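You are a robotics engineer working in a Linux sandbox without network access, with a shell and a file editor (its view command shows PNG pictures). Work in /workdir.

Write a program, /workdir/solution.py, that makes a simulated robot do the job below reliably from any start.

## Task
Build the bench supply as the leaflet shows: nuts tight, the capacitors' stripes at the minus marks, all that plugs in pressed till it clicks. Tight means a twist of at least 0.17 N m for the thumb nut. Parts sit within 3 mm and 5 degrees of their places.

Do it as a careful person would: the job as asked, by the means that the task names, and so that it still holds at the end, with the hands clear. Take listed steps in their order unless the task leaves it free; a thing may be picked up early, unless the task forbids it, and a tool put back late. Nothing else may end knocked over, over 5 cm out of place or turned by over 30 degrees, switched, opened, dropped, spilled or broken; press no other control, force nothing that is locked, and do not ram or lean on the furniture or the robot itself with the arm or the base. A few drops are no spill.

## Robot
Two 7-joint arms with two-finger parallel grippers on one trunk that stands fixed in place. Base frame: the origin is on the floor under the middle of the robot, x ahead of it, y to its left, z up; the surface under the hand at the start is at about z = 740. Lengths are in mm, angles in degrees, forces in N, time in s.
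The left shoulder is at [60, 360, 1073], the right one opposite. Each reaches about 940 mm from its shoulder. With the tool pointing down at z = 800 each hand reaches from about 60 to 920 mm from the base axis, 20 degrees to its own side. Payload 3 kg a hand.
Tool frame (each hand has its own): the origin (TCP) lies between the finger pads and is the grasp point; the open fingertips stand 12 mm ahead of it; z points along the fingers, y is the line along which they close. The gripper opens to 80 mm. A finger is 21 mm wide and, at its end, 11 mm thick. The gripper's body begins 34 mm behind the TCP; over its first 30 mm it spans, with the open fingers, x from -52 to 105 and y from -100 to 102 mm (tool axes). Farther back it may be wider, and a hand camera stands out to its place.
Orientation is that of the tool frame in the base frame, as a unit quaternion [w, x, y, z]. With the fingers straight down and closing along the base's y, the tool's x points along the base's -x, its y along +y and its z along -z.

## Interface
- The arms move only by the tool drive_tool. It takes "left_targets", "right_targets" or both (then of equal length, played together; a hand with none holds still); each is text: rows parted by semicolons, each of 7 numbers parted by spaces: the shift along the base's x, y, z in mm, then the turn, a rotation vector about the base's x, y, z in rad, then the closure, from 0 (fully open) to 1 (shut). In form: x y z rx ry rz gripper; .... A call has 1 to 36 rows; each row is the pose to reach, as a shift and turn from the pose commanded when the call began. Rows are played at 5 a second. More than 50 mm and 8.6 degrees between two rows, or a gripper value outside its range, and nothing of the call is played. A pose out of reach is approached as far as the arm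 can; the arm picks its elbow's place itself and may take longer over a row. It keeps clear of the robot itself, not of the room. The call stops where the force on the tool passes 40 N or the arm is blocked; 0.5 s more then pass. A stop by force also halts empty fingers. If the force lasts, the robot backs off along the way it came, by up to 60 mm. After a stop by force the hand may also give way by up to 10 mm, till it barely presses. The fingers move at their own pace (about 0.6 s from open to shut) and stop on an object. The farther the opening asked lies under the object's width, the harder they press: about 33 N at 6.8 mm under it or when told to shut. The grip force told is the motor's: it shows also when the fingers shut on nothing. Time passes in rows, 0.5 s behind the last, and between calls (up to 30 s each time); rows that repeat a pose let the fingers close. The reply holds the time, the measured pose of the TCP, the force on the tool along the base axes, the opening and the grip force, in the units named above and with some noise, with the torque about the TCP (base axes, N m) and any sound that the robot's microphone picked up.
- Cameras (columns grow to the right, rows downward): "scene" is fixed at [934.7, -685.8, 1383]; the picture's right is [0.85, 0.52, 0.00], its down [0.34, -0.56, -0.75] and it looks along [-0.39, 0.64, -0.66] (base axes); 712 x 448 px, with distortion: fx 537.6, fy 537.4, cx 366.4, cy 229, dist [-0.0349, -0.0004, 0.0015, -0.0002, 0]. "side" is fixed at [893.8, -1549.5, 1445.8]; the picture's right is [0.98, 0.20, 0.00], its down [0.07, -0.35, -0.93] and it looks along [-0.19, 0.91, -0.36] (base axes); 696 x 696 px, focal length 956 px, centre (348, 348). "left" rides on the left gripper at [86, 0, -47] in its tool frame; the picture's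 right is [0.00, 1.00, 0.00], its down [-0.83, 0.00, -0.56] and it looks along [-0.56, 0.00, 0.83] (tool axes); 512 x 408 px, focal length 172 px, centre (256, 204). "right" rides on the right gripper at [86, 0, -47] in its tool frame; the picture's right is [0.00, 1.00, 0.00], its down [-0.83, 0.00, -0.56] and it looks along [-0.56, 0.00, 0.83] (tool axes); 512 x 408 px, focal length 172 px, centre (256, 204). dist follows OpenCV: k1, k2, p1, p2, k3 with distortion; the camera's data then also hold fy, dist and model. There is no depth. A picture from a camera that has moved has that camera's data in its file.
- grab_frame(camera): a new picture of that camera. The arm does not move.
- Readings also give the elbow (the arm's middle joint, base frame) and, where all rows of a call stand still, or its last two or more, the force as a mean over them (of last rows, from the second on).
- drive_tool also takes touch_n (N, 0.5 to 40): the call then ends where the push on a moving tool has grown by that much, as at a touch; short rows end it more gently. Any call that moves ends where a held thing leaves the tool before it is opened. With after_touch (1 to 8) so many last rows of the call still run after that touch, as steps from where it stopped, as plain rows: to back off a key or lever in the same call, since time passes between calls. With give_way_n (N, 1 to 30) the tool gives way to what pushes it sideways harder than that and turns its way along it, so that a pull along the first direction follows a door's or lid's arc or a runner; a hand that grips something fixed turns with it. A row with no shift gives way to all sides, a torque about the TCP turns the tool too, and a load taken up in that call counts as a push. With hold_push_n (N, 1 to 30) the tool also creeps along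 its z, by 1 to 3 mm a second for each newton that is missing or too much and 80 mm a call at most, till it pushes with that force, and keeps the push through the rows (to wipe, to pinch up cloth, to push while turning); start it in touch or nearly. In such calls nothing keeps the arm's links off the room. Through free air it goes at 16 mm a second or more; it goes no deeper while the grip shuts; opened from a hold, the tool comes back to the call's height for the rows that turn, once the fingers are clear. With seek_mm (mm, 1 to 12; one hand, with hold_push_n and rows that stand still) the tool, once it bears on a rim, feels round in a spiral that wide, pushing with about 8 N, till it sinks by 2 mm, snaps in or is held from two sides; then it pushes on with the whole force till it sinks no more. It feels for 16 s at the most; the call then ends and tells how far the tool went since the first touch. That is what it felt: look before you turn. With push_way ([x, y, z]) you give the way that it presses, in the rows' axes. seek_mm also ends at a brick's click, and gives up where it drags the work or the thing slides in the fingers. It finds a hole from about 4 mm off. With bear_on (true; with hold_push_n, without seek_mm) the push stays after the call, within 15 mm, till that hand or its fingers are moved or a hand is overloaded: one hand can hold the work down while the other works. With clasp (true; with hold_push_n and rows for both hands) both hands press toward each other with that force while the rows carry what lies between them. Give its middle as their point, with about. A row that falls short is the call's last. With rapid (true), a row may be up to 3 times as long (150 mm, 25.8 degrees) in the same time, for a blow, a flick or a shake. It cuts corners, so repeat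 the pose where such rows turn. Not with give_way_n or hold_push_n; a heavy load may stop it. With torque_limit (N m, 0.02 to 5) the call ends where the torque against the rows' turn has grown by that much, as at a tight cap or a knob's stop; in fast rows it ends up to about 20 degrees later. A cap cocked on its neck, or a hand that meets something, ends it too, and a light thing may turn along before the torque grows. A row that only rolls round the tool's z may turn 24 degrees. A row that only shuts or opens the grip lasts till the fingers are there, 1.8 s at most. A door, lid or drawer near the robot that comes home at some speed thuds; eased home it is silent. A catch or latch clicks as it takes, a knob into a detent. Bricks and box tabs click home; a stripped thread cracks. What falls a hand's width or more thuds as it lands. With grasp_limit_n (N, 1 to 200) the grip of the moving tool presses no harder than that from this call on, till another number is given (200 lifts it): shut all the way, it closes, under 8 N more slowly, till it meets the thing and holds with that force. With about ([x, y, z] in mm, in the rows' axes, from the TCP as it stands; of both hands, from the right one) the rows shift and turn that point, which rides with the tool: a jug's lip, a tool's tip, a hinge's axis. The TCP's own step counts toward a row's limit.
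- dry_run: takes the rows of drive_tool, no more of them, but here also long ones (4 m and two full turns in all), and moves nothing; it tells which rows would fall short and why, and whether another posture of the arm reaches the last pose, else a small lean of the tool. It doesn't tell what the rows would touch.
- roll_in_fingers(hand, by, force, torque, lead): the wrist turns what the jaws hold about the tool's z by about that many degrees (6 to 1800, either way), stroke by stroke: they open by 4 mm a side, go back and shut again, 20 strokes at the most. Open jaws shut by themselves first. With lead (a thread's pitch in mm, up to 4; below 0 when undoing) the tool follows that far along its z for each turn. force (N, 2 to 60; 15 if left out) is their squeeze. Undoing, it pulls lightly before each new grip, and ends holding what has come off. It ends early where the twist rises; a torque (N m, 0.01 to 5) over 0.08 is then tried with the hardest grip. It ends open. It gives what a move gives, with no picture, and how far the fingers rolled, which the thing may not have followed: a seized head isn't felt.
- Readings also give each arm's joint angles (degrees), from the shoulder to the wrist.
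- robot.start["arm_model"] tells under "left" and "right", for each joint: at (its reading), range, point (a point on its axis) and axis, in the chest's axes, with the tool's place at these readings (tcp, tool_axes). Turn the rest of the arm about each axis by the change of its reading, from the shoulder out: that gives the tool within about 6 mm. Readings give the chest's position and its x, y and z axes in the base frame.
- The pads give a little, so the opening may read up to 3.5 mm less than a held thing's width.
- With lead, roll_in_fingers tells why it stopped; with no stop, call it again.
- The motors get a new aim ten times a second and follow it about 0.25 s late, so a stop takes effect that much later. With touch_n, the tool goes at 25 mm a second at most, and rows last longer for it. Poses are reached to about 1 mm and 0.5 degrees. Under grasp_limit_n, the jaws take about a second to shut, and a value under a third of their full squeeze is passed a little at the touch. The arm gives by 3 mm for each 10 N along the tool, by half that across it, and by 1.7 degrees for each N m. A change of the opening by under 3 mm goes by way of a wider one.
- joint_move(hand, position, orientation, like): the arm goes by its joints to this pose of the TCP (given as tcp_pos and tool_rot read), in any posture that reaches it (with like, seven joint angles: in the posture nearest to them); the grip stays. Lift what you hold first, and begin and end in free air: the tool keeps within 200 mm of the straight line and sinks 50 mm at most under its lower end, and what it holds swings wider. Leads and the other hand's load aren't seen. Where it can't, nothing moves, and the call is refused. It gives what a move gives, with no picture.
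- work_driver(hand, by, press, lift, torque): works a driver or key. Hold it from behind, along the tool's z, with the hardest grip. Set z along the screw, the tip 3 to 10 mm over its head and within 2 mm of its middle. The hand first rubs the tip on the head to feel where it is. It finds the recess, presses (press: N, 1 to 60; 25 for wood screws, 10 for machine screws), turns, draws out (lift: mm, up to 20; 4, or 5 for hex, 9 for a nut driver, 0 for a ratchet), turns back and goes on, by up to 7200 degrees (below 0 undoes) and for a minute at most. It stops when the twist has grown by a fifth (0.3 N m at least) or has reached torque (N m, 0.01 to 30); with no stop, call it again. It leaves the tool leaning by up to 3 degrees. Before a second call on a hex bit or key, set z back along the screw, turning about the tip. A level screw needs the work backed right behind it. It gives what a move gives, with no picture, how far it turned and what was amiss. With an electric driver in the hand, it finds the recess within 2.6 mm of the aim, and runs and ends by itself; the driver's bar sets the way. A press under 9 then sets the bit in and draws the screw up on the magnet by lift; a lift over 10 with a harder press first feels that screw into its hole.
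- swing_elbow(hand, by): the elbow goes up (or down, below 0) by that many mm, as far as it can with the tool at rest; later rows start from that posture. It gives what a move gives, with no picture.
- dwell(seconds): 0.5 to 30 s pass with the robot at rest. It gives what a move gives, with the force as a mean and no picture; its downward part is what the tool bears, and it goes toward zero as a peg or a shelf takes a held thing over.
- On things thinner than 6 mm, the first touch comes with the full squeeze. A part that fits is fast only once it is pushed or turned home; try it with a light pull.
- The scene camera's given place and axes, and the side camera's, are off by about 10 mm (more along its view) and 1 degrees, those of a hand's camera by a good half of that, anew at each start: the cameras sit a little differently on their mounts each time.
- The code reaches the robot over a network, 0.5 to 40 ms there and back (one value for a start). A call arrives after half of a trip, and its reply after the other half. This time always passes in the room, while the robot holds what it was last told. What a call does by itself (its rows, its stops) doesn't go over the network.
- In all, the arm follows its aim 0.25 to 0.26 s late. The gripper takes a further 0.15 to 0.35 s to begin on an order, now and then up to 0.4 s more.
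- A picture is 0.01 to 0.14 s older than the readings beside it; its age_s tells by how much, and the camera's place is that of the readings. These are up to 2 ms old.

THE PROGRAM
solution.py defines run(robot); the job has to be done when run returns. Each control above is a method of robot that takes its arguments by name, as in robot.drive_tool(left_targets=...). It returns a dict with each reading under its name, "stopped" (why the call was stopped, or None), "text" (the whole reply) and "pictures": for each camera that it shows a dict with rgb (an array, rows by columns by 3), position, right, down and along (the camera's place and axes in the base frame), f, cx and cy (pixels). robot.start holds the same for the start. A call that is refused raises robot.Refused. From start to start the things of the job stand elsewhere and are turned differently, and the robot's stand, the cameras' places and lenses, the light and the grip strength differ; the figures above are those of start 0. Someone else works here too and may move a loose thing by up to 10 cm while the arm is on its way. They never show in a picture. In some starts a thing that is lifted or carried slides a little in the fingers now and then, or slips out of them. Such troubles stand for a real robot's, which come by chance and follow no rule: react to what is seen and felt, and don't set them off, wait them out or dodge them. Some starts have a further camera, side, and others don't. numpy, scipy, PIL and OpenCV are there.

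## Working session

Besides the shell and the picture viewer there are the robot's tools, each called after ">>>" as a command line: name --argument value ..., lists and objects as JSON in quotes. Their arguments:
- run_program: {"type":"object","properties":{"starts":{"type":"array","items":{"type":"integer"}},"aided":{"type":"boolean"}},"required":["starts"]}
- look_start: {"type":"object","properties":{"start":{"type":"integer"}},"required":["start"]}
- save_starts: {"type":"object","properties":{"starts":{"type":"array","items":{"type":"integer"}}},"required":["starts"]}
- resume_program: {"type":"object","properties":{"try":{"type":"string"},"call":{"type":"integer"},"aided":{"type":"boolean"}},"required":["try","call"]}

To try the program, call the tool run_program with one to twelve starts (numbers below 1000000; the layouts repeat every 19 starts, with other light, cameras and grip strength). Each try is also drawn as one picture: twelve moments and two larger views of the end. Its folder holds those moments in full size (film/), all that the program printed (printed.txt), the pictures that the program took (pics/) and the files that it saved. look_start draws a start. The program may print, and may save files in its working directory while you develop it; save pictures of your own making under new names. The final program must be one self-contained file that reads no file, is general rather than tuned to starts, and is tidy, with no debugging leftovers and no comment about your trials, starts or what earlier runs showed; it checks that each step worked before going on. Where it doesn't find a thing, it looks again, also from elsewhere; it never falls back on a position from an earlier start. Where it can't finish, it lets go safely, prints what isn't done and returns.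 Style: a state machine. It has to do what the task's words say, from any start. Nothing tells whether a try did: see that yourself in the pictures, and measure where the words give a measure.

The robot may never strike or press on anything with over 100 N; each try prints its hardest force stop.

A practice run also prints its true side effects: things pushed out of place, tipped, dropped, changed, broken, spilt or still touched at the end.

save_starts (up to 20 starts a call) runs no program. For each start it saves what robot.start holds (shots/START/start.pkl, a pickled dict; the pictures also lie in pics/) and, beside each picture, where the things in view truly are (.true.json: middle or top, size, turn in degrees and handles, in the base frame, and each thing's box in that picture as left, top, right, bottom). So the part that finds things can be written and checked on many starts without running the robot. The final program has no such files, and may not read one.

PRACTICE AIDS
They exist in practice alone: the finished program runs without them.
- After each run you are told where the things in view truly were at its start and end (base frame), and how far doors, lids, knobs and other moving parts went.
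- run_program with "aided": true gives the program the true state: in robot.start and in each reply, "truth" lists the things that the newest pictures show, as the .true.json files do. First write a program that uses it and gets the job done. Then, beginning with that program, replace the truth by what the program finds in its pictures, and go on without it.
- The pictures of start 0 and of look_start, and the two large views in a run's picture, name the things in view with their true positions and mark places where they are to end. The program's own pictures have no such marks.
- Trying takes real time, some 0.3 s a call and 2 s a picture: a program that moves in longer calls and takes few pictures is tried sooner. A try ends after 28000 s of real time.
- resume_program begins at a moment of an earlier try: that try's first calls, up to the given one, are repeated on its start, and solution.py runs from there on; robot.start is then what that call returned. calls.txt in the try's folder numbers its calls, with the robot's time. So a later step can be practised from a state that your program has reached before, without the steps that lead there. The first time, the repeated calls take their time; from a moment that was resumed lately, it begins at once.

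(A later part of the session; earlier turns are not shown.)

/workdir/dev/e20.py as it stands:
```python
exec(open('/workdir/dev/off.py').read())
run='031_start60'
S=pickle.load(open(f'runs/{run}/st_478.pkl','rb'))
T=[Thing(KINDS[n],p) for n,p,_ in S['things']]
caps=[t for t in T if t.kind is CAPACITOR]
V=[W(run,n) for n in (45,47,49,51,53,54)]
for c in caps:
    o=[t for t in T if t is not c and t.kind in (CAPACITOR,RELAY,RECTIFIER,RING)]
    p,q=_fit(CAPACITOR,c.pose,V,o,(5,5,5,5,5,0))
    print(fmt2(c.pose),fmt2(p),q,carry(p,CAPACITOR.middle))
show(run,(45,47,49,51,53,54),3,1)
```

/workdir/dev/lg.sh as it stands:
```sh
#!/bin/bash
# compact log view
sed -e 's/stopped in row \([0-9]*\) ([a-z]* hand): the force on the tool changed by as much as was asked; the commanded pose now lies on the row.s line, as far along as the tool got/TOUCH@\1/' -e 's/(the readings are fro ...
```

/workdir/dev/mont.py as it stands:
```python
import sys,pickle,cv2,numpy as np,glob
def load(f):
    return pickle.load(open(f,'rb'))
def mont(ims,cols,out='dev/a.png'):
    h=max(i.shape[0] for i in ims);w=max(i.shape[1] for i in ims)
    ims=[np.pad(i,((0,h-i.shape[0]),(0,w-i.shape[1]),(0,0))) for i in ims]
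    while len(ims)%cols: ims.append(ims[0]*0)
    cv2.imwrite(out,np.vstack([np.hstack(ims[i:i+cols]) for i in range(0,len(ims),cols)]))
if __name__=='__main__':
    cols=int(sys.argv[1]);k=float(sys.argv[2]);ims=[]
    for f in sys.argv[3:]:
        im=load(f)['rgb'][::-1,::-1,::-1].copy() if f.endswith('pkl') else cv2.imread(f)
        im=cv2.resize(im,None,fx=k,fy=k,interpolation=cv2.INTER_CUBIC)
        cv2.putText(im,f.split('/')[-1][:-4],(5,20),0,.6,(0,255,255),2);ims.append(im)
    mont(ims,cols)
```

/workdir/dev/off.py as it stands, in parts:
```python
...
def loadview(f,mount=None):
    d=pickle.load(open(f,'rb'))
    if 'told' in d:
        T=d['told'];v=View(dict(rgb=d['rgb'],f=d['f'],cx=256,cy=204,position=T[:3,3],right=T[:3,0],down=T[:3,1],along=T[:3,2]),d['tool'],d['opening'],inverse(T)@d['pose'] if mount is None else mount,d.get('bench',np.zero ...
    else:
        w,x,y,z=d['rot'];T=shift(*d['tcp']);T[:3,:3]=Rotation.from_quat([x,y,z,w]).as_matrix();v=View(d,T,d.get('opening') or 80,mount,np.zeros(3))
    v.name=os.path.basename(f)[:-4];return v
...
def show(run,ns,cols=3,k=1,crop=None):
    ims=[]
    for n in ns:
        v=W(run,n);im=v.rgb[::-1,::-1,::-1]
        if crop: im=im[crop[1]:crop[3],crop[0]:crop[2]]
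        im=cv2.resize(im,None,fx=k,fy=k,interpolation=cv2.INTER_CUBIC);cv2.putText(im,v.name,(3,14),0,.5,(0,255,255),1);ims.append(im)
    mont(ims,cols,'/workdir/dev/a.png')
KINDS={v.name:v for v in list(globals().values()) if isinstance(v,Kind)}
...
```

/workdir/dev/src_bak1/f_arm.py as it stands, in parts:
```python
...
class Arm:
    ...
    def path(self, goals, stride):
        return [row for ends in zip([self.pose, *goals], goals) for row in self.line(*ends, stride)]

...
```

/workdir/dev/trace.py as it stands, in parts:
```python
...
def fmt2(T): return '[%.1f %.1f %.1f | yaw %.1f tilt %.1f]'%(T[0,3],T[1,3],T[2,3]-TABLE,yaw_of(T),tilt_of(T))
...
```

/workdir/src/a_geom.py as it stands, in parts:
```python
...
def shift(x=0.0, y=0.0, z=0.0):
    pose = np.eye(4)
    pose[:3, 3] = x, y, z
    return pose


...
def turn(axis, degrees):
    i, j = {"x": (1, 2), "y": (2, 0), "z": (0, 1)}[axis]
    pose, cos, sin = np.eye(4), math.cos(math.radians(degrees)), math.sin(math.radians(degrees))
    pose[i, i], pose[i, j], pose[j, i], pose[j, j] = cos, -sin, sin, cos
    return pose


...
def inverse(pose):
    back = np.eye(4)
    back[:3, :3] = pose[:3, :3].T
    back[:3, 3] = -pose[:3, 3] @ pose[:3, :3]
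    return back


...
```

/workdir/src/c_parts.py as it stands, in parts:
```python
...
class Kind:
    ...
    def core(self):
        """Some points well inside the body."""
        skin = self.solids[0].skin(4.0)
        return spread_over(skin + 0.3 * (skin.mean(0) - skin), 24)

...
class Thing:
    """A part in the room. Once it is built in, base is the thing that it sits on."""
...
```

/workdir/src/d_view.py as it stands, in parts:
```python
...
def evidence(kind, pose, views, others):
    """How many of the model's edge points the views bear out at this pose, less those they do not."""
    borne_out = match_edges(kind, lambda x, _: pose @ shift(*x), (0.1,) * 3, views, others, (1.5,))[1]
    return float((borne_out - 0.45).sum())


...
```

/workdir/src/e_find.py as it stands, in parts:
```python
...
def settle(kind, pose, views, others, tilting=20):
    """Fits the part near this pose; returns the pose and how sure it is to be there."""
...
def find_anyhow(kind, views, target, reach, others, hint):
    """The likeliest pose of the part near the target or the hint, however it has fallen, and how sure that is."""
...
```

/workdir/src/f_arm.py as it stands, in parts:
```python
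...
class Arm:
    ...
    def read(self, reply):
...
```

View /workdir/dev/a.png

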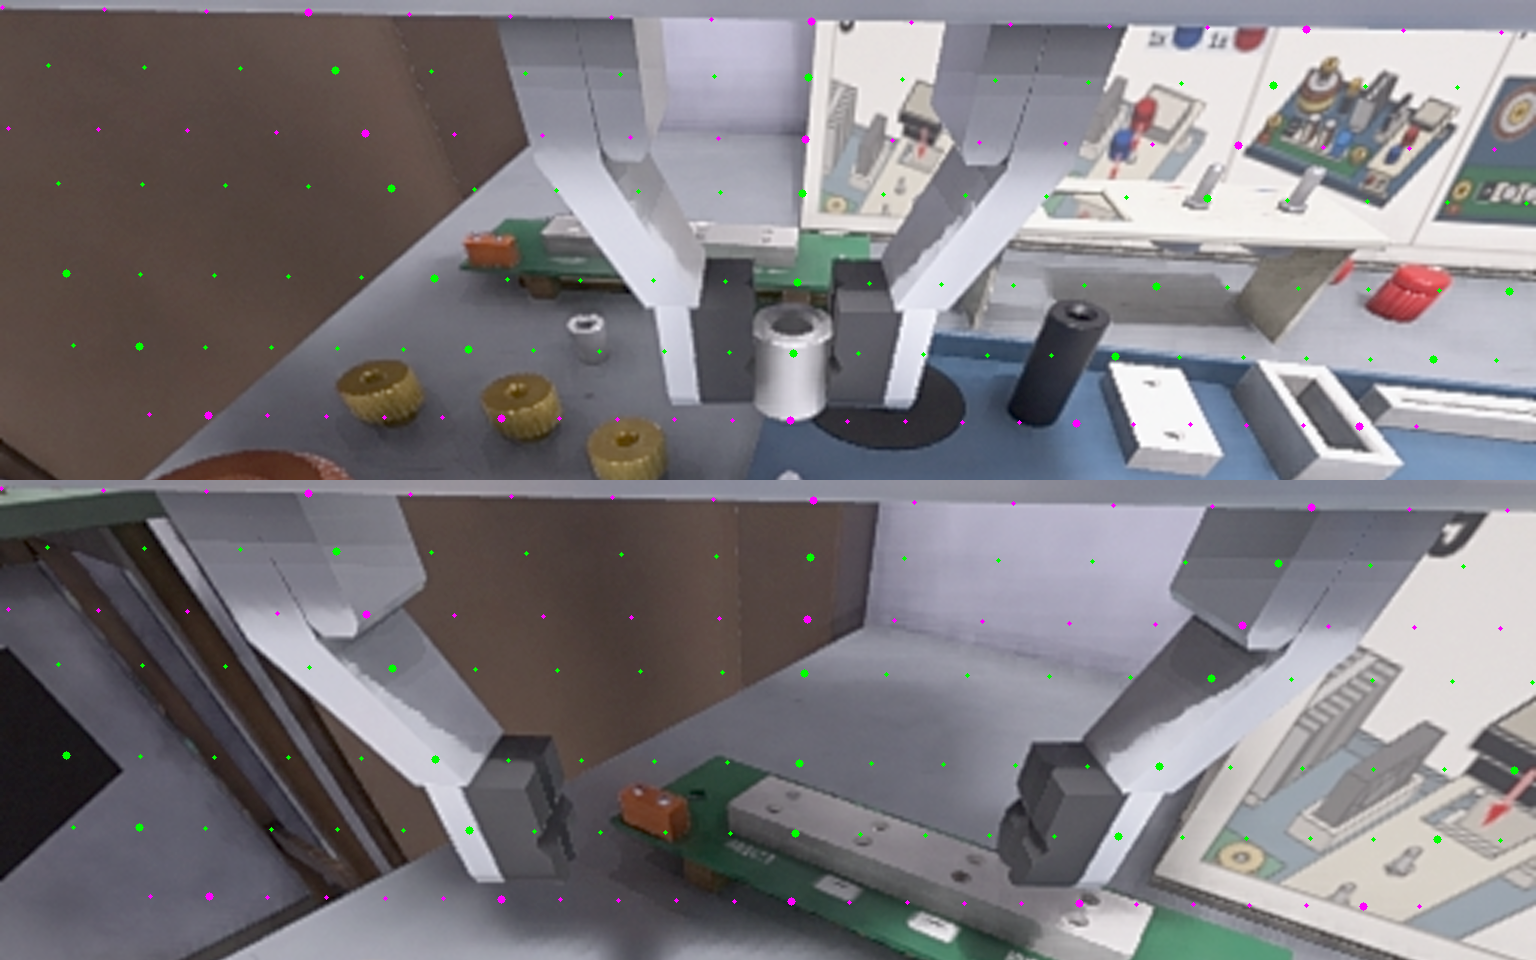

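```bash
cd /workdir && sed -i 's/_fit(/fit(/' dev/e20.py && python3 dev/e20.py
```

```text
Traceback (most recent call last):
  File "/workdir/dev/e20.py", line 10, in <module>
    print(fmt2(c.pose),fmt2(p),q,carry(p,CAPACITOR.middle))
          ^^^^
NameError: name 'fmt2' is not defined. Did you mean: 'fmt'?
```

View /workdir/dev/a.png

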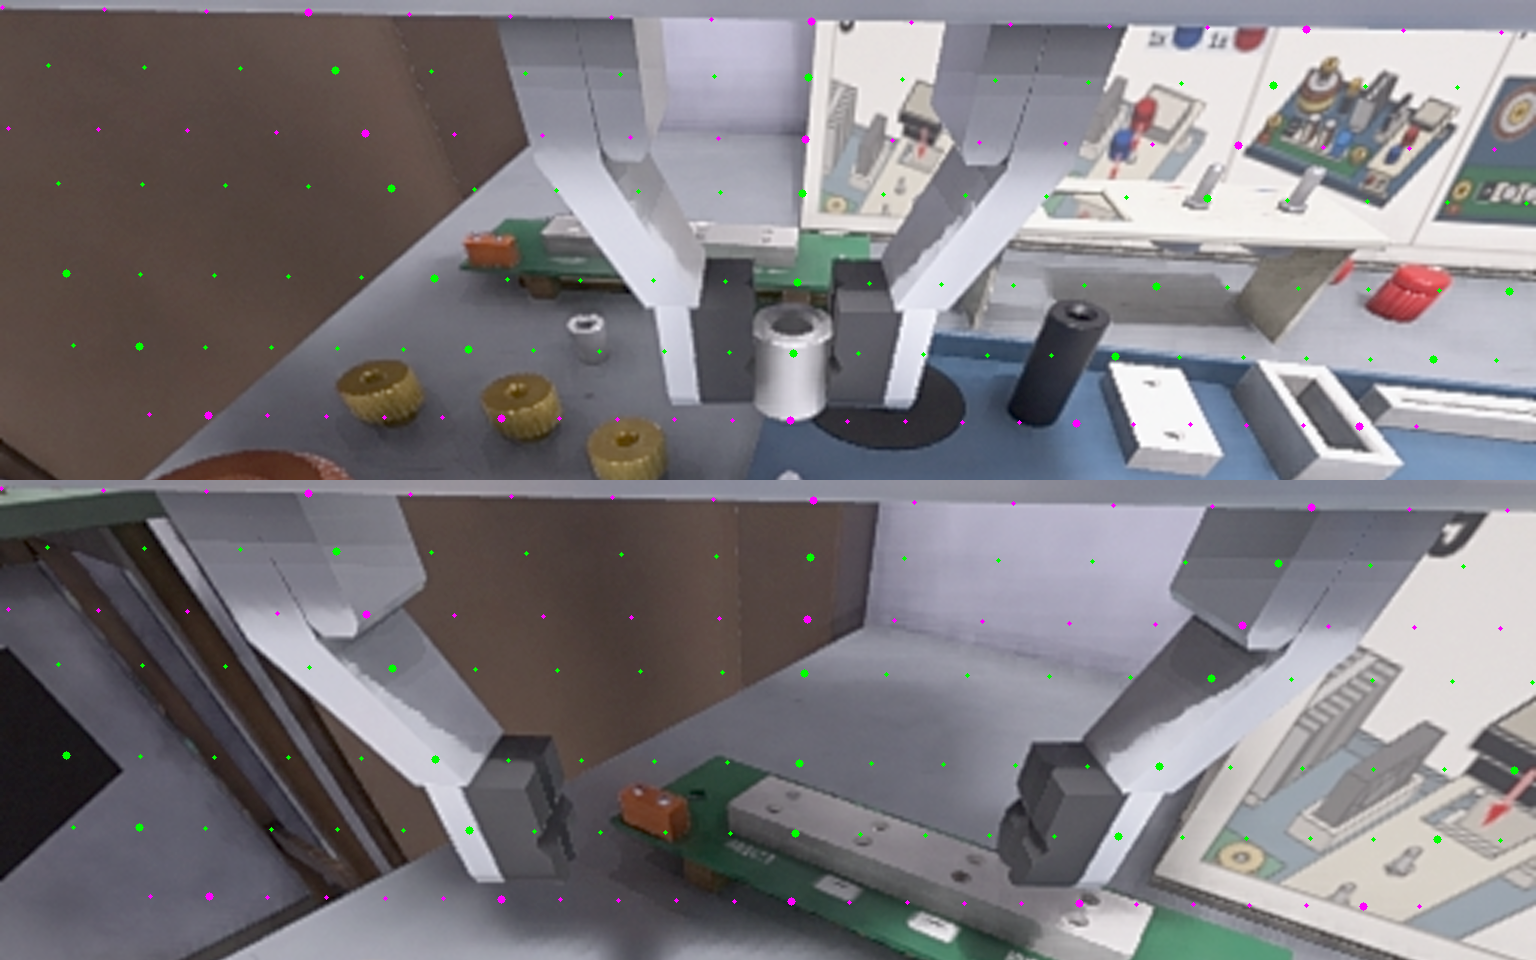

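```bash
cd /workdir && echo "def fmt2(T): return '[%.1f %.1f %.1f | yaw %.1f tilt %.1f]'%(T[0,3],T[1,3],T[2,3]-TABLE,yaw_of(T),tilt_of(T))" >> dev/off.py && python3 dev/e20.py
```

```text
[529.5 -91.5 33.0 | yaw -42.2 tilt 0.0] [530.4 -91.4 33.2 | yaw -42.2 tilt 1.2] 0.6411483253588517 [530.62448904 -91.20157248 786.99108942]
[508.0 -72.0 33.0 | yaw -42.2 tilt 0.0] [509.0 -72.0 34.9 | yaw -42.2 tilt 1.3] 0.7668918918918919 [509.15296302 -71.77829466 788.64883624]
```

View /workdir/dev/a.png

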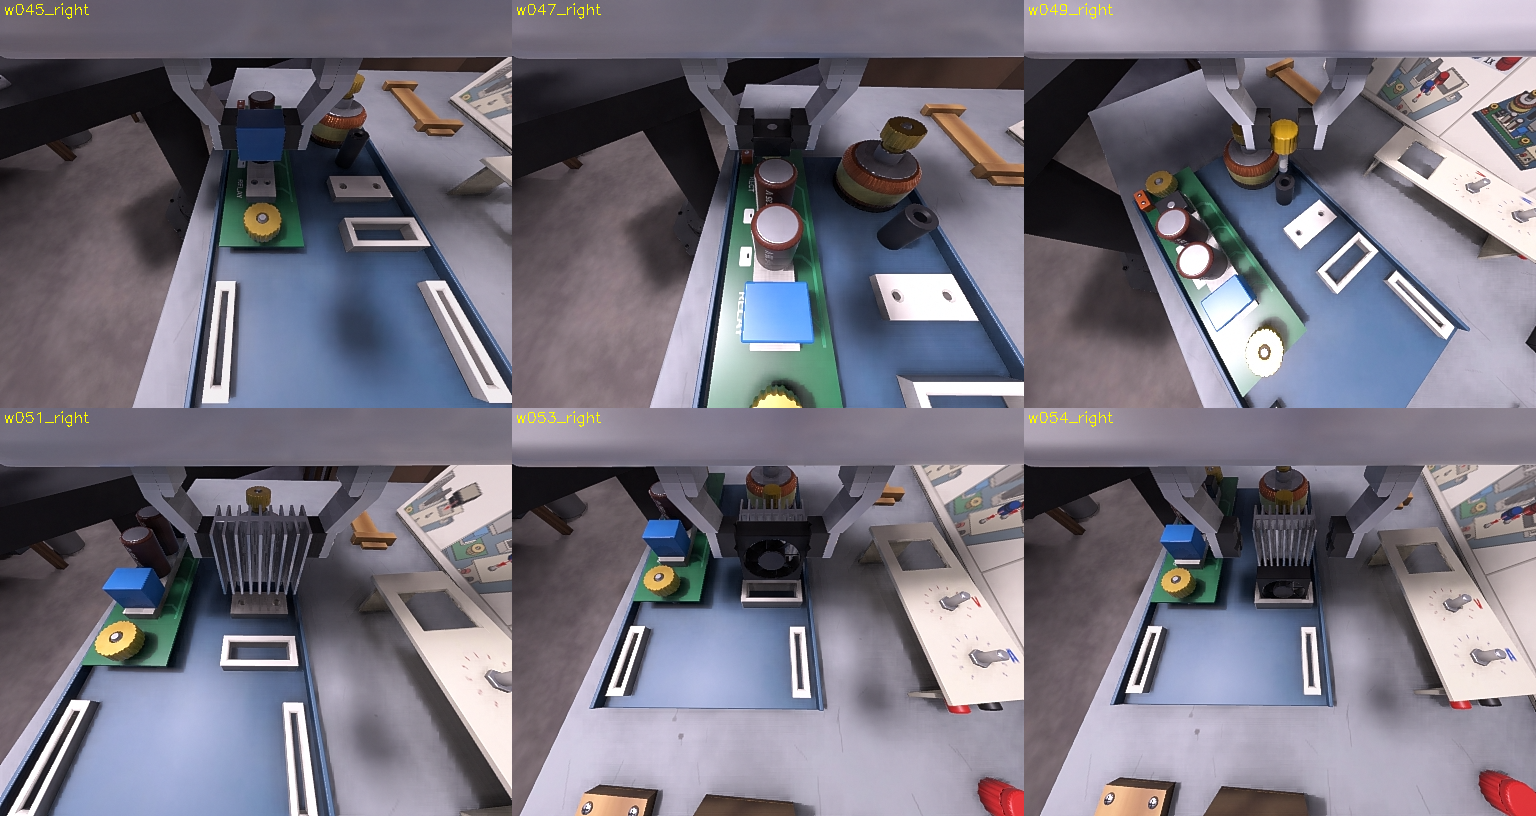

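```bash
cd /workdir && cat > dev/e21.py <<'E'
import pickle,glob
for r in sorted(glob.glob('runs/0*_start*')):
    fs=sorted(glob.glob(r+'/w*.pkl'))
    if not fs: continue
    last={}
    for f in fs[-16:]:
        t=pickle.load(open(f,'rb')).get('truth')
        if not t: break
        cur={}
        for x in t: cur.setdefault(x['name'],[]).append(x['centre'][2])
        for k,v in cur.items():
            if len(v)>=len(last.get(k,[])): last[k]=v
    if last: print(r,{k[:9]:v for k,v in last.items() if k in('smoothing capacitor','cube relay','square rectifier','fuse carrier','heat sink')})
E
python3 dev/e21.py; ls runs/031_start60/ | grep -v pkl; head -c 600 runs/031_start60/calls.txt
```

```text
runs/019_start11 {'smoothing': [765.0, 765.0], 'square re': [755.0], 'cube rela': [780.0], 'fuse carr': [765.0], 'heat sink': [791.0]}
runs/019_start12 {'smoothing': [788.0, 788.0], 'square re': [777.0], 'cube rela': [781.0], 'fuse carr': [776.0], 'heat sink': [776.0]}
runs/019_start14 {'smoothing': [787.0, 787.0], 'square re': [777.0], 'cube rela': [781.0], 'fuse carr': [776.0], 'heat sink': [776.0]}
runs/019_start6 {'smoothing': [788.0, 787.0], 'square re': [777.0], 'cube rela': [781.0], 'fuse carr': [776.0], 'heat sink': [776.0]}
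runs/019_start9 {'smoothing': [787.0, 787.0], 'square re': [777.0], 'cube rela': [781.0], 'fuse carr': [776.0], 'heat sink': [776.0]}
runs/023_start0 {'smoothing': [765.0, 751.0], 'square re': [10.0], 'cube rela': [759.0], 'fuse carr': [749.0], 'heat sink': [787.0]}
runs/023_start1 {'smoothing': [11.0, 760.0], 'square re': [760.0], 'cube rela': [759.0], 'fuse carr': [760.0], 'heat sink': [770.0]}
runs/023_start6 {'smoothing': [760.0, 11.0], 'square re': [759.0], 'cube rela': [759.0], 'fuse carr': [765.0], 'heat sink': [770.0]}
runs/023_start9 {'smoothing': [760.0, 762.0], 'square re': [751.0], 'cube rela': [763.0], 'fuse carr': [765.0], 'heat sink': [766.0]}
calls.txt
film
film.png
joints.txt
log.txt
pics
printed.txt
solution.py
1 2.2 s joint_move
2 4.7 s drive_tool
3 5.8 s joint_move
4 10.3 s drive_tool
5 10.3 s grab_frame
6 12.3 s drive_tool
7 12.3 s grab_frame
8 15.0 s drive_tool
9 15.0 s grab_frame
10 16.9 s drive_tool
11 17.0 s grab_frame
12 19.1 s drive_tool
13 19.1 s grab_frame
14 21.2 s drive_tool
15 21.2 s grab_frame
16 24.0 s drive_tool
17 24.0 s grab_frame
18 27.3 s drive_tool
19 27.3 s grab_frame
20 29.2 s drive_tool
21 29.2 s grab_frame
22 37.0 s drive_tool
23 39.6 s joint_move
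24 42.4 s joint_move
25 45.7 s drive_tool
26 45.7 s grab_frame
27 47.5 s drive_tool
28 47.5 s grab_frame
29 49.4 s drive_tool
30 
```

```bash
cd /workdir && for r in runs/026_* runs/028_* runs/031_*; do echo "== $r $(grep END $r/log.txt)"; grep -h "^!!\|judge located" $r/log.txt | cut -c1-150 | uniq | head -8; done
```

```text
== runs/026_start20 END 0 []
!! TROUBLE check Trouble('the spacer is not seen in its place')
judge located spacer [471.8 -2.3 8.3 | yaw -12.9 tilt 0.0]
!! TROUBLE carry Trouble('the chassis was not where it had been')
== runs/026_start22 END 0 []
!! TROUBLE carry Trouble('the arm was stopped on its way')
== runs/026_start23 END 0 []
!! TROUBLE pick Trouble('the thumb nut is no longer where it was')
judge located thumb nut [377.8 54.1 0.0 | yaw 57.6 tilt 0.0]
== runs/026_start24 END 0 []
== runs/026_start25 END 0 []
!! TROUBLE pick Trouble('the clamp disc is no longer where it was')
judge located clamp disc [359.2 54.0 0.0 | yaw -179.5 tilt 0.0]
== runs/026_start27 END 0 []
== runs/026_start28 END 0 []
== runs/026_start30 END 0 []
!! TROUBLE pick Trouble('the clamp disc is no longer where it was')
judge located clamp disc [487.7 60.2 0.0 | yaw 6.5 tilt 0.0]
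== runs/028_start19 END 0 []
== runs/028_start21 END 0 []
== runs/028_start26 END 0 []
!! TROUBLE pick Trouble('something is in the way to the capacitor')
judge located capacitor [769.7 -324.9 11.0 | yaw -45.0 tilt 0.0]
== runs/028_start29 END 0 []
== runs/028_start31 END 0 []
!! TROUBLE choose Trouble('there is no way to take the blue knob')
judge located blue knob [916.9 -122.4 2.0 | yaw -53.7 tilt 22.4]
== runs/028_start32 END 0 []
!! TROUBLE pick Trouble('the spacer is no longer where it was')
judge located spacer [550.9 134.1 0.0 | yaw 142.6 tilt 0.0]
!! TROUBLE carry Trouble('the arm was stopped on its way')
!! TROUBLE pick Trouble('the fingers did not get the panel')
judge located panel [714.9 34.8 0.0 | yaw 46.3 tilt 0.0]
== runs/028_start33 END 0 []
!! TROUBLE carry Slip('the part has slipped out of the fingers')
judge located thumb nut [442.2 123.6 6.1 | yaw -169.1 tilt 59.9]
== runs/028_start34 END 13 []
!! TROUBLE carry Slip('the part has slipped out of the fingers')
judge located thumb nut [535.4 24.6 3.3 | yaw -82.7 tilt 0.0]
!! TROUBLE carry Slip('the part has slipped out of the fingers')
judge located thumb nut [583.4 -11.7 13.9 | yaw -130.0 tilt 53.3]
!! TROUBLE choose Trouble('there is no way to take the thumb nut')
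judge located thumb nut [583.0 -11.0 14.3 | yaw 167.3 tilt 52.2]
!! TROUBLE choose Trouble('there is no way to take the thumb nut')
judge located thumb nut [583.0 -10.9 14.1 | yaw 5.9 tilt 51.3]
== runs/028_start35 END 0 []
!! TROUBLE carry Slip('the part has slipped out of the fingers')
judge located red knob [814.2 -25.7 0.0 | yaw -0.1 tilt 0.0]
== runs/028_start36 END 5 []
!! TROUBLE choose Trouble('there is no way to take the fan')
judge located fan [939.7 -211.1 0.0 | yaw -47.6 tilt 0.0]
!! TROUBLE choose Trouble('there is no way to take the fan')
judge located fan [939.7 -211.1 0.0 | yaw -47.7 tilt 0.0]
!! TROUBLE choose Trouble('there is no way to take the fan')
judge located fan [939.6 -210.9 0.0 | yaw -48.1 tilt 0.0]
!! TROUBLE choose Trouble('there is no way to take the fan')
judge located fan [939.5 -211.0 0.0 | yaw -47.5 tilt 0.0]
== runs/028_start37 END 0 []
!! TROUBLE check Trouble('the fan is not seen in its place')
judge located fan [665.1 -52.1 23.3 | yaw -48.1 tilt 60.3]
judge located fan [419.4 137.5 6.1 | yaw 150.2 tilt 90.0]
judge located fan [436.7 104.9 6.0 | yaw -88.8 tilt 90.0]
judge located fan [435.9 123.8 0.0 | yaw -59.1 tilt 0.0]
== runs/028_start41 END 0 []
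!! TROUBLE carry Slip('the part has slipped out of the fingers')
judge located thumb nut [450.9 64.6 0.0 | yaw -106.6 tilt 0.0]
== runs/031_start39 END 0 []
!! TROUBLE carry Slip('the part has slipped out of the fingers')
judge located relay [638.5 -128.8 14.6 | yaw -37.9 tilt 35.5]
judge located fan [415.0 107.7 0.0 | yaw -179.7 tilt 0.0]
== runs/031_start45 END 0 []
judge located fan [406.3 60.9 0.0 | yaw -149.7 tilt 0.0]
== runs/031_start46 END 0 []
judge located fan [426.0 128.6 0.0 | yaw -90.3 tilt 0.0]
== runs/031_start50 END 0 []
judge located fan [401.4 60.3 0.0 | yaw -179.2 tilt 0.0]
== runs/031_start53 END 0 []
judge located fan [517.6 120.8 0.0 | yaw 0.6 tilt 0.0]
== runs/031_start55 END 0 []
judge located fan [489.2 121.1 0.0 | yaw -91.7 tilt 0.0]
!! TROUBLE carry Slip('the part has slipped out of the fingers')
judge located fan [627.0 -169.5 18.2 | yaw 100.6 tilt 87.1]
judge located fan [392.1 117.3 5.7 | yaw 119.6 tilt 90.0]
judge located fan [398.9 99.5 0.0 | yaw 149.5 tilt 0.0]
== runs/031_start56 END 0 []
judge located fan [437.2 119.0 0.0 | yaw -150.1 tilt 0.0]
== runs/031_start60 END 0 []
```

```bash
cd /workdir && ls runs/028_start34 | grep -E "any|st_" ; grep -n "judge anyhow" runs/028_start34/log.txt | head -4 | cut -c1-220; cat dev/x22.py; cat dev/mk.py; ls dev
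```

```text
any_w037.pkl
any_w041.pkl
any_w045.pkl
any_w049.pkl
any_w053.pkl
any_w057.pkl
any_w061.pkl
any_w065.pkl
any_w069.pkl
any_w073.pkl
any_w077.pkl
any_w081.pkl
any_w085.pkl
any_w089.pkl
st_039.pkl
st_055.pkl
st_071.pkl
st_087.pkl
st_104.pkl
st_120.pkl
st_171.pkl
326:judge anyhow thumb nut ['w037', 'w038', 'w039', 'w040'] [561. -65. 740.] 90 [535.3 24.5 2.8 | yaw -69.2 tilt 0.0] [535.  25. 751.] 0.53 cpu 8
335:judge anyhow thumb nut ['w041', 'w042', 'w043', 'w044'] [535.  25. 751.] 30 [535.4 24.6 3.3 | yaw -82.7 tilt 0.0] [535.  25. 751.] 0.63 cpu 7
366:judge anyhow thumb nut ['w045', 'w046', 'w047', 'w048'] [ 588. -105.  740.] 90 [583.8 -9.5 13.5 | yaw 121.7 tilt 45.5] [589.  -8. 759.] 0.54 cpu 9
375:judge anyhow thumb nut ['w049', 'w050', 'w051', 'w052'] [589.  -8. 759.] 30 [583.4 -11.7 13.9 | yaw -130.0 tilt 53.3] [589.  -9. 759.] 0.63 cpu 11
# dataset of dropped parts (practice only) + touch test of the leaning hand
def run(robot):
    j=make_job(robot);b=j.bench;rng=np.random.default_rng(int(abs(robot.start['left_tcp_pos'][0]*10)))
    steps=leaflet_steps();order=[s for s in steps if s.kind not in(RING,BOARD,PANEL)]+[s for s in steps if s.kind in(RING,PANEL,BOARD)]
    b.things.append(Thing(BOARD,b.chassis.pose@shift(-37,-43,23),b.chassis));b.things.append(Thing(PANEL,b.chassis.pose@shift(101,0,9),b.chassis))
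    b.things=[b.things[0]]+b.things[-2:]+b.things[1:-2]
    data=[]
    for i,st in enumerate(order):
        j.todo=[st];j.held=None
        if st.kind in(BOARD,PANEL): b.things=[t for t in b.things if not(t.kind is st.kind and t.base)]
        try:
            if j.choose() is not State.PICK: continue
            origin=j.plan.thing.pose.copy();j.pick();arm=j.arm;thing=j.plan.thing
            k=int(rng.integers(2,9));dr=arm.drive
            def cut(poses,*a,**kw):
                poses=poses[:k+2];return dr(poses,[1.0]*(len(poses)-2)+[closure_for(j.plan.grip.width+12)]*2)
            arm.drive=cut
            try: j.travel(raised(j.goal(),j.plan.step.entry+25))
            except Trouble: pass
            del arm.drive
            arm.closure=closure_for(j.plan.grip.width+12);arm.drive([arm.pose]*2);arm.set_opening(80)
            lost=(arm.pose@j.held)[:3,3];j.held=None;b.things.remove(thing)
            rec=dict(kind=thing.kind.name,origin=origin,lost=lost,wide=[],close=[],things=[(t.kind.name,t.pose) for t in b.things if t.base is None],k=k)
            arm.glide(raised(arm.pose,30))
            for name,height in(('wide',130),('close',65)):
                target=np.r_[lost[:2],TABLE]
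                if name=='close':
                    nm=[n for n,v in TR.items() if globals()[v[0]] is thing.kind]
                    T=[t for t in j.robot.truth if nm and t['name']==nm[0] and all(np.linalg.norm(np.array(t['centre'][:2])-p)>6 for p in [o.pose[:2,3] for o in b.all(thing.kind)]+[d['true']['centre'][:2] for d in data if d.get('true')])]
                    if T: rec['true']=t=min(T,key=lambda t:np.linalg.norm(t['centre']-lost));target=np.array(t['centre'])-5*UP
                    if target[2]<TABLE-20: break
                a,tools=viewpoints(b,j.arms,target,height);j.use(a);a.closure=0.0
                if tools and abs(a.stance(tools[0])[3]-a.stance(a.pose)[3])>abs(a.stance(tools[-1])[3]-a.stance(a.pose)[3]): tools=tools[::-1]
                for tool in tools:
                    try: j.travel(tool)
                    except Trouble: log('!! view stopped')
                    rec[name].append(a.look().name)
            data.append(rec);pickle.dump(data,open('drops.pkl','wb'));log('DROP',thing.kind.name,k,'from',origin[:3,3].round(),'lost',lost.round(),rec.get('true'))
        except Trouble as e:
            log('!! skipped',st.kind.name,e);j.held=None;j.arm.set_opening(60);j.arm.glide(raised(j.arm.pose,50))
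    j.travel(j.arm.home)
import sys,glob,base64,zlib,pickle,re
s=''.join(open(f).read() for f in sorted(glob.glob('/workdir/src/*.py')))
S=[]
for a in sys.argv[1:]:
    if a.endswith('.pkl'):
        d=pickle.load(open(a,'rb'))
        if 'key' not in d: d['key']=pickle.load(open('/workdir/shots/%s/start.pkl'%re.search(r'start(\d+)',a)[1],'rb'))['left_tcp_pos']
        S.append(d)
    else: s+='\n'+open(f'/workdir/dev/{a}.py').read()
if S: s+='\nimport base64,zlib,pickle\nSTATES=pickle.loads(zlib.decompress(base64.b64decode(%r)))\n'%base64.b64encode(zlib.compress(pickle.dumps(S)))
open('/workdir/solution.py','w').write(s.rstrip()+'\n')
a.png
all19.sh
b.png
b_005_start10.pkl
b_005_start4.pkl
b_014_start0.pkl
b_014_start2.pkl
b_014_start5.pkl
b_014_start8.pkl
ba.py
c1.py
c2.py
crop.py
d1.py
d2.py
d3.py
d4.py
d5.py
d6.py
e10.py
e11.py
e12.py
e13.py
e20.py
e21.py
e3.py
e4.py
e5.py
e6.py
e7.py
e8.py
e9.py
ed.py
geo.py
hook.py
k5.py
k6.py
k7.py
k8.py
k9.py
last.py
leaf.py
lg.sh
lg2.sh
lib0.py
m1.png
m2.png
meas.py
meas2.py
meas3.py
meas4.py
mk.py
mock.py
mont.py
o1.py
off.py
p1.py
p2.py
s1.pkl
snaps.py
src_bak1
src_bak2
src_bak3
src_bak4
src_bak5
src_bak6
src_bak7
st
t1.py
t2.py
tab.py
trace.py
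tri.py
x1.py
x2.py
x20.py
x21.py
x22.py
x23.py
x3.py
x30.py
x31.py
x4.py
x5.py
x6.py
xl.py
```

```bash
cd /workdir && cat > dev/e22.py <<'E'
exec(open('/workdir/dev/off.py').read())
show('028_start34',(37,38,49,50,51,52),3,1)
E
python3 dev/e22.py; sed -n 305,366p runs/028_start34/log.txt | dev/lg.sh | cut -c1-190
```

```text
#176 t=341 l n=2 [0.0, 0.0, 0.0] {grasp_limit_n: 200} -> 457.7 103.5 22.0 F[0.5, -0.4, 0.4] op 21.0 g 44 
#177 t=343 l n=3 [0.0, 0.0, 8.0] {touch_n: 15} -> 456.6 103.4 29.7 F[0.4, 0.0, -0.6] op 21.0 g 44 err [-270.9 31.6 -17.3] [-0. -0.3 0.1]
>> carry thumb nut
#178 t=346 l n=18 [144.6, -231.4, 54.3] -> 561.6 -64.6 70.5 F[-0.1, -0.9, -0.7] op 0.0 g 34 stopped in row 13 (left hand): the held thing left the tool
!! TROUBLE carry Slip(the part has slipped out of the fingers)
>> recover thumb nut
>> let_go thumb nut
#179 t=347 l n=2 [0.0, 0.0, 0.0] -> 561.8 -62.5 71.7 F[-0.9, 0.5, 0.9] op 35.8 g 0 
#180 t=349 l n=6 [0.0, -0.1, 10.0] -> 562.0 -62.8 80.0 F[-0.7, -0.6, -0.4] op 35.8 g 0 
#181 t=350 l n=3 [0.1, -0.2, 30.0] -> 563.6 -63.3 111.8 F[-0.3, 1.2, -0.6] op 35.8 g 0 
>> choose thumb nut
>> locate thumb nut
#182 t=354 l n=11 [12.4, 24.6, -48.3] -> 575.0 -37.9 63.4 F[-0.6, 0.6, 0.0] op 80.1 g 0 
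#184 t=358 l n=18 [9.0, -46.1, 0.1] -> 583.5 -84.2 62.5 F[1.1, -0.1, 0.6] op 80.1 g 0 
#186 t=362 l n=16 [-37.5, -6.5, 1.0] -> 544.8 -90.2 64.4 F[0.3, -0.8, -0.1] op 80.1 g 0 
#188 t=366 l n=18 [-6.8, 44.8, -0.9] -> 537.8 -46.3 62.5 F[1.1, -0.2, -0.3] op 80.1 g 0 
judge anyhow thumb nut [w037, w038, w039, w040] [561. -65. 740.] 90 [535.3 24.5 2.8 | yaw -69.2 tilt 0.0] [535. 25. 751.] 0.53 cpu 8
#190 t=376 l n=8 [-25.5, 90.1, 1.6] -> 513.5 44.3 65.0 F[-0.4, 0.0, -0.5] op 80.1 g 0 
#192 t=380 l n=18 [6.8, -45.8, -0.9] -> 519.7 -2.1 63.7 F[-0.2, 0.9, -0.3] op 80.1 g 0 
#194 t=384 l n=16 [38.5, 7.3, 25.4] -> 558.6 6.3 87.9 F[-0.2, -0.5, 0.2] op 80.1 g 0 
#196 t=388 l n=18 [-8.3, 44.2, 1.2] -> 549.3 51.1 90.4 F[0.0, -1.3, -0.5] op 80.1 g 0 
judge anyhow thumb nut [w041, w042, w043, w044] [535. 25. 751.] 30 [535.4 24.6 3.3 | yaw -82.7 tilt 0.0] [535. 25. 751.] 0.63 cpu 7
judge located thumb nut [535.4 24.6 3.3 | yaw -82.7 tilt 0.0]
>> choose thumb nut
#197 dry_run {} every row is in reach
#197 dry_run {} every row is in reach
plan thumb nut SCREW left score -0.08 ease 0.08/1.00 w 24 skew 0 z 23 lean 10->10 bank 0 yaw 37->9 open 36/36 cost 0.06 [535.4 24.6 3.3 | yaw -82.7 tilt 0.0] cpu 4
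>> pick thumb nut
#198 t=401 l n=9 [-13.9, -26.5, -19.0] -> 537.9 23.9 72.0 F[0.1, -0.6, 0.3] op 36.2 g 0 
#199 t=403 l n=8 [-2.5, 0.7, -41.6] {touch_n: 5} -> 532.9 23.6 29.9 F[1.6, -1.0, -0.4] op 36.2 g 0 
#200 t=404 l n=3 [2.5, 1.0, -3.5] {touch_n: 5} -> 535.6 25.1 24.6 F[-0.9, -1.4, 0.0] op 36.2 g 0 
#201 t=406 l n=2 [0.0, 0.0, 0.0] {grasp_limit_n: 200} -> 535.7 25.0 24.7 F[0.8, 0.6, -0.9] op 22.5 g 44 
#202 t=407 l n=3 [0.0, 0.0, 8.0] {touch_n: 15} -> 535.9 25.4 34.1 F[0.8, 0.5, 0.5] op 22.5 g 44 err [-160.4 44.9 -12.3] [ 0.2 0.2 28.6]
>> carry thumb nut
#203 t=410 l n=13 [65.3, -153.5, 49.3] -> 588.8 -104.5 73.4 F[0.3, -0.6, -0.6] op 0.2 g 33 stopped in row 11 (left hand): the held thing left the tool
!! TROUBLE carry Slip(the part has slipped out of the fingers)
>> recover thumb nut
>> let_go thumb nut
#204 t=411 l n=2 [0.0, 0.0, 0.0] -> 589.7 -104.2 74.4 F[0.3, -0.2, -0.1] op 36.1 g 0 
#205 t=412 l n=5 [0.0, -0.1, 10.0] -> 589.9 -104.1 83.8 F[-0.2, -0.3, 0.3] op 36.1 g 0 
#206 t=414 l n=3 [0.0, -0.2, 30.0] -> 588.2 -104.3 115.8 F[0.5, -0.3, 0.4] op 36.1 g 0 
>> choose thumb nut
>> locate thumb nut
#207 t=417 l n=11 [15.0, 25.7, -52.3] -> 604.3 -78.7 61.9 F[-0.9, -0.6, -0.2] op 80.1 g 0 
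#209 t=421 l n=18 [6.9, -45.1, 1.6] -> 609.9 -123.3 63.2 F[0.6, 0.3, -0.2] op 80.1 g 0 
#211 t=424 l n=15 [-36.7, -7.2, 0.3] -> 573.7 -129.8 64.9 F[-0.5, 0.2, 0.4] op 80.1 g 0 
#213 t=429 l n=18 [-8.4, 44.5, -1.4] -> 565.7 -85.3 62.3 F[1.1, -0.1, 0.5] op 80.1 g 0 
judge anyhow thumb nut [w045, w046, w047, w048] [ 588. -105. 740.] 90 [583.8 -9.5 13.5 | yaw 121.7 tilt 45.5] [589. -8. 759.] 0.54 cpu 9
```

View /workdir/dev/a.png

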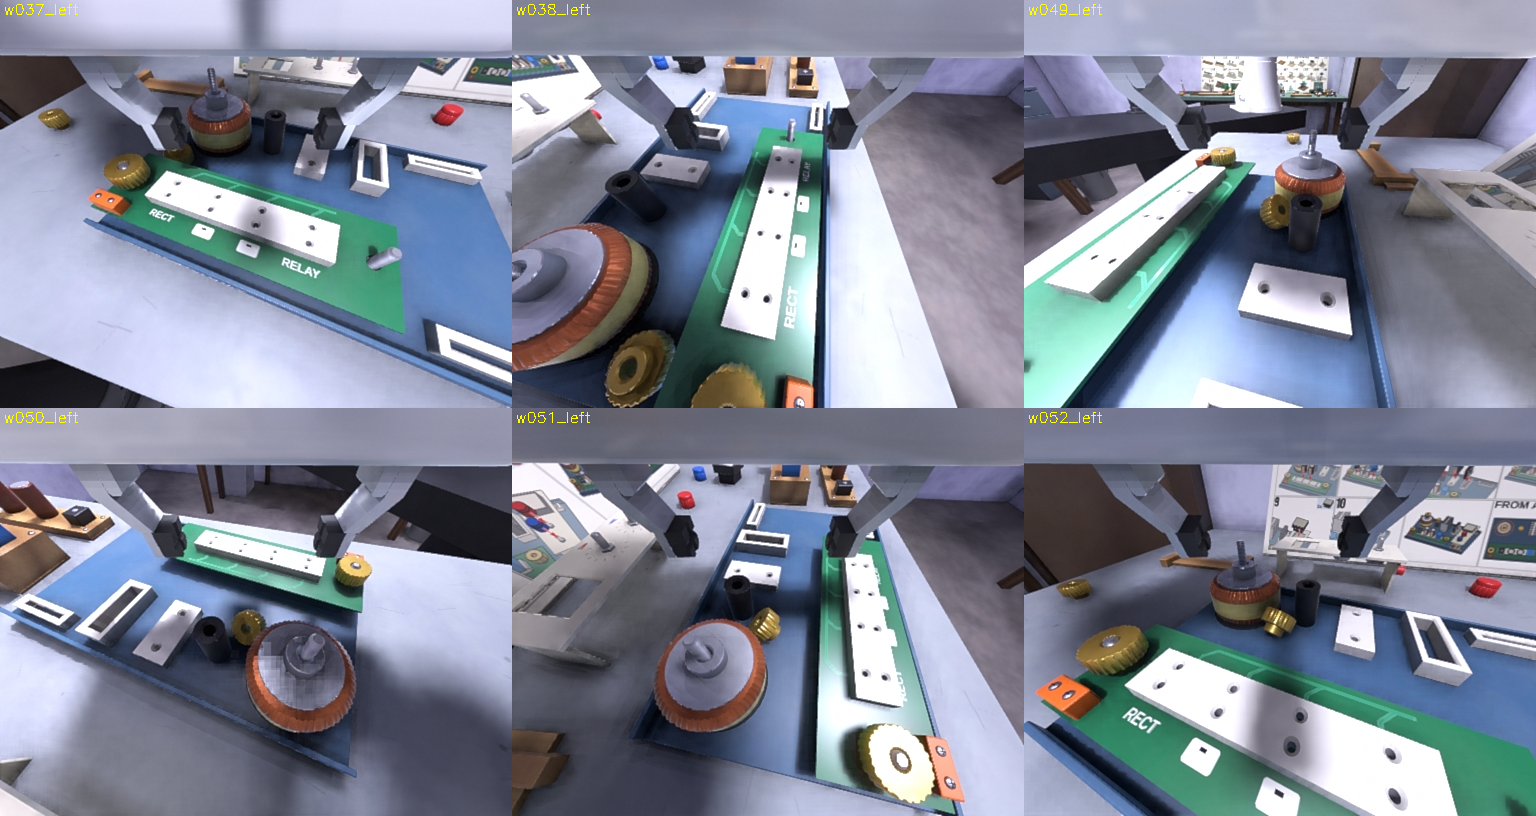

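```bash
cd /workdir && cat dev/e11.py; cat > dev/e23.py <<'E'
exec(open('/workdir/dev/off.py').read())
def case(f):
    d=pickle.load(open(f,'rb'));run=os.path.dirname(f)
    V=[loadview(f'{run}/{n}.pkl') for n in d['views']];T=[Thing(KINDS[n],p) for n,p in d['things']]
    return d,KINDS[d['kind']],V,T
if __name__=='__main__':
  for f in sys.argv[1:]:
    d,k,V,T=case(f)
    p,q=find_anyhow(k,V,d['target'],d['reach'],T,d.get('hint',T[0].pose))
    print(f,k.name,'was',fmt2(d['pose']),'%.2f'%d['q'],'now',fmt2(p),'%.2f'%q, 'in chassis',(inverse(T[0].pose)@p)[:3,3].round())
    m=k.core.mean(0)
    for way in (0,180):
        pp,qq=settle(k,p@shift(*m)@turn('x',way)@shift(*-m),V,T)
        print('   ',way,fmt2(pp),'%.2f'%qq,evidence(k,pp,V,T))
E
python3 dev/e23.py runs/028_start34/any_w037.pkl runs/028_start34/any_w041.pkl runs/028_start34/any_w049.pkl
```

```text
exec(open('/workdir/dev/e9.py').read().split("if __name__")[0])
import time
which=sys.argv[1];part,n=int(sys.argv[2]),int(sys.argv[3]);out={}
for i,r in enumerate([r for r in drops(os.environ.get('RUNS','023')) if r[which] and (len(sys.argv)<5 or r['kind'] in sys.argv[4:] or r['id'] in sys.argv[4:])]):
    if i%n!=part: continue
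    K=KINDS[r['kind']];V=views(r,which);T=[Thing(KINDS[a],p) for a,p in r['things']];t=r.get('true')
    T+=[Thing(Kind('x',[Cylinder(8,-8,8)],None,None),shift(*o['true']['centre'])) for o in drops(os.environ.get('RUNS','023')) if o['dir']==r['dir'] and int(o['id'].split('.')[1])<int(r['id'].split('.')[1]) and o.get('true') and o['kind']==r['kind']]
    target=np.array(t['centre']) if t and which=='close' else r['lost'];t0=time.time()
    pose,q=find_anyhow(K,V,target+(12,-9,0),90 if which=='close' else 150,T);c=carry(pose,K.middle)
    print(r['id'],K.name,'%.2f'%q,'tilt %.0f'%tilt_of(pose),'low %.1f'%(carry(pose,K.skin)[:,2].min()-TABLE),(t['tilt'],(c-t['centre']).round().astype(int).tolist()) if t else c.round(),'%.0fs'%(time.time()-t0),flush=True)
    pickle.dump((pose,q),open('/tmp/f_%s_%s.pkl'%(which,r['id']),'wb'))
runs/028_start34/any_w037.pkl thumb nut was [535.3 24.5 2.8 | yaw -69.2 tilt 0.0] 0.53 now [535.3 24.5 2.8 | yaw -69.2 tilt 0.0] 0.53 in chassis [-117.    1.    3.]
    0 [536.0 24.6 2.9 | yaw -69.2 tilt 4.3] 0.50 26.050000000000004
    180 [535.7 24.6 25.3 | yaw -104.5 tilt 177.6] 0.53 20.40000000000001
runs/028_start34/any_w041.pkl thumb nut was [535.4 24.6 3.3 | yaw -82.7 tilt 0.0] 0.63 now [535.4 24.6 3.3 | yaw -82.7 tilt 0.0] 0.63 in chassis [-117.    1.    3.]
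    0 [535.7 24.3 3.0 | yaw -82.6 tilt 2.7] 0.62 59.45
    180 [535.0 24.9 26.1 | yaw -167.0 tilt 177.9] 0.57 53.19999999999999
runs/028_start34/any_w049.pkl thumb nut was [583.4 -11.7 13.9 | yaw -130.0 tilt 53.3] 0.63 now [583.4 -11.7 13.9 | yaw -130.0 tilt 53.3] 0.63 in chassis [-59.  16.  14.]
    0 [583.4 -11.7 13.9 | yaw -130.1 tilt 53.2] 0.63 57.45
    180 [599.5 -3.5 27.1 | yaw 3.7 tilt 125.4] 0.46 0.800000000000006
```

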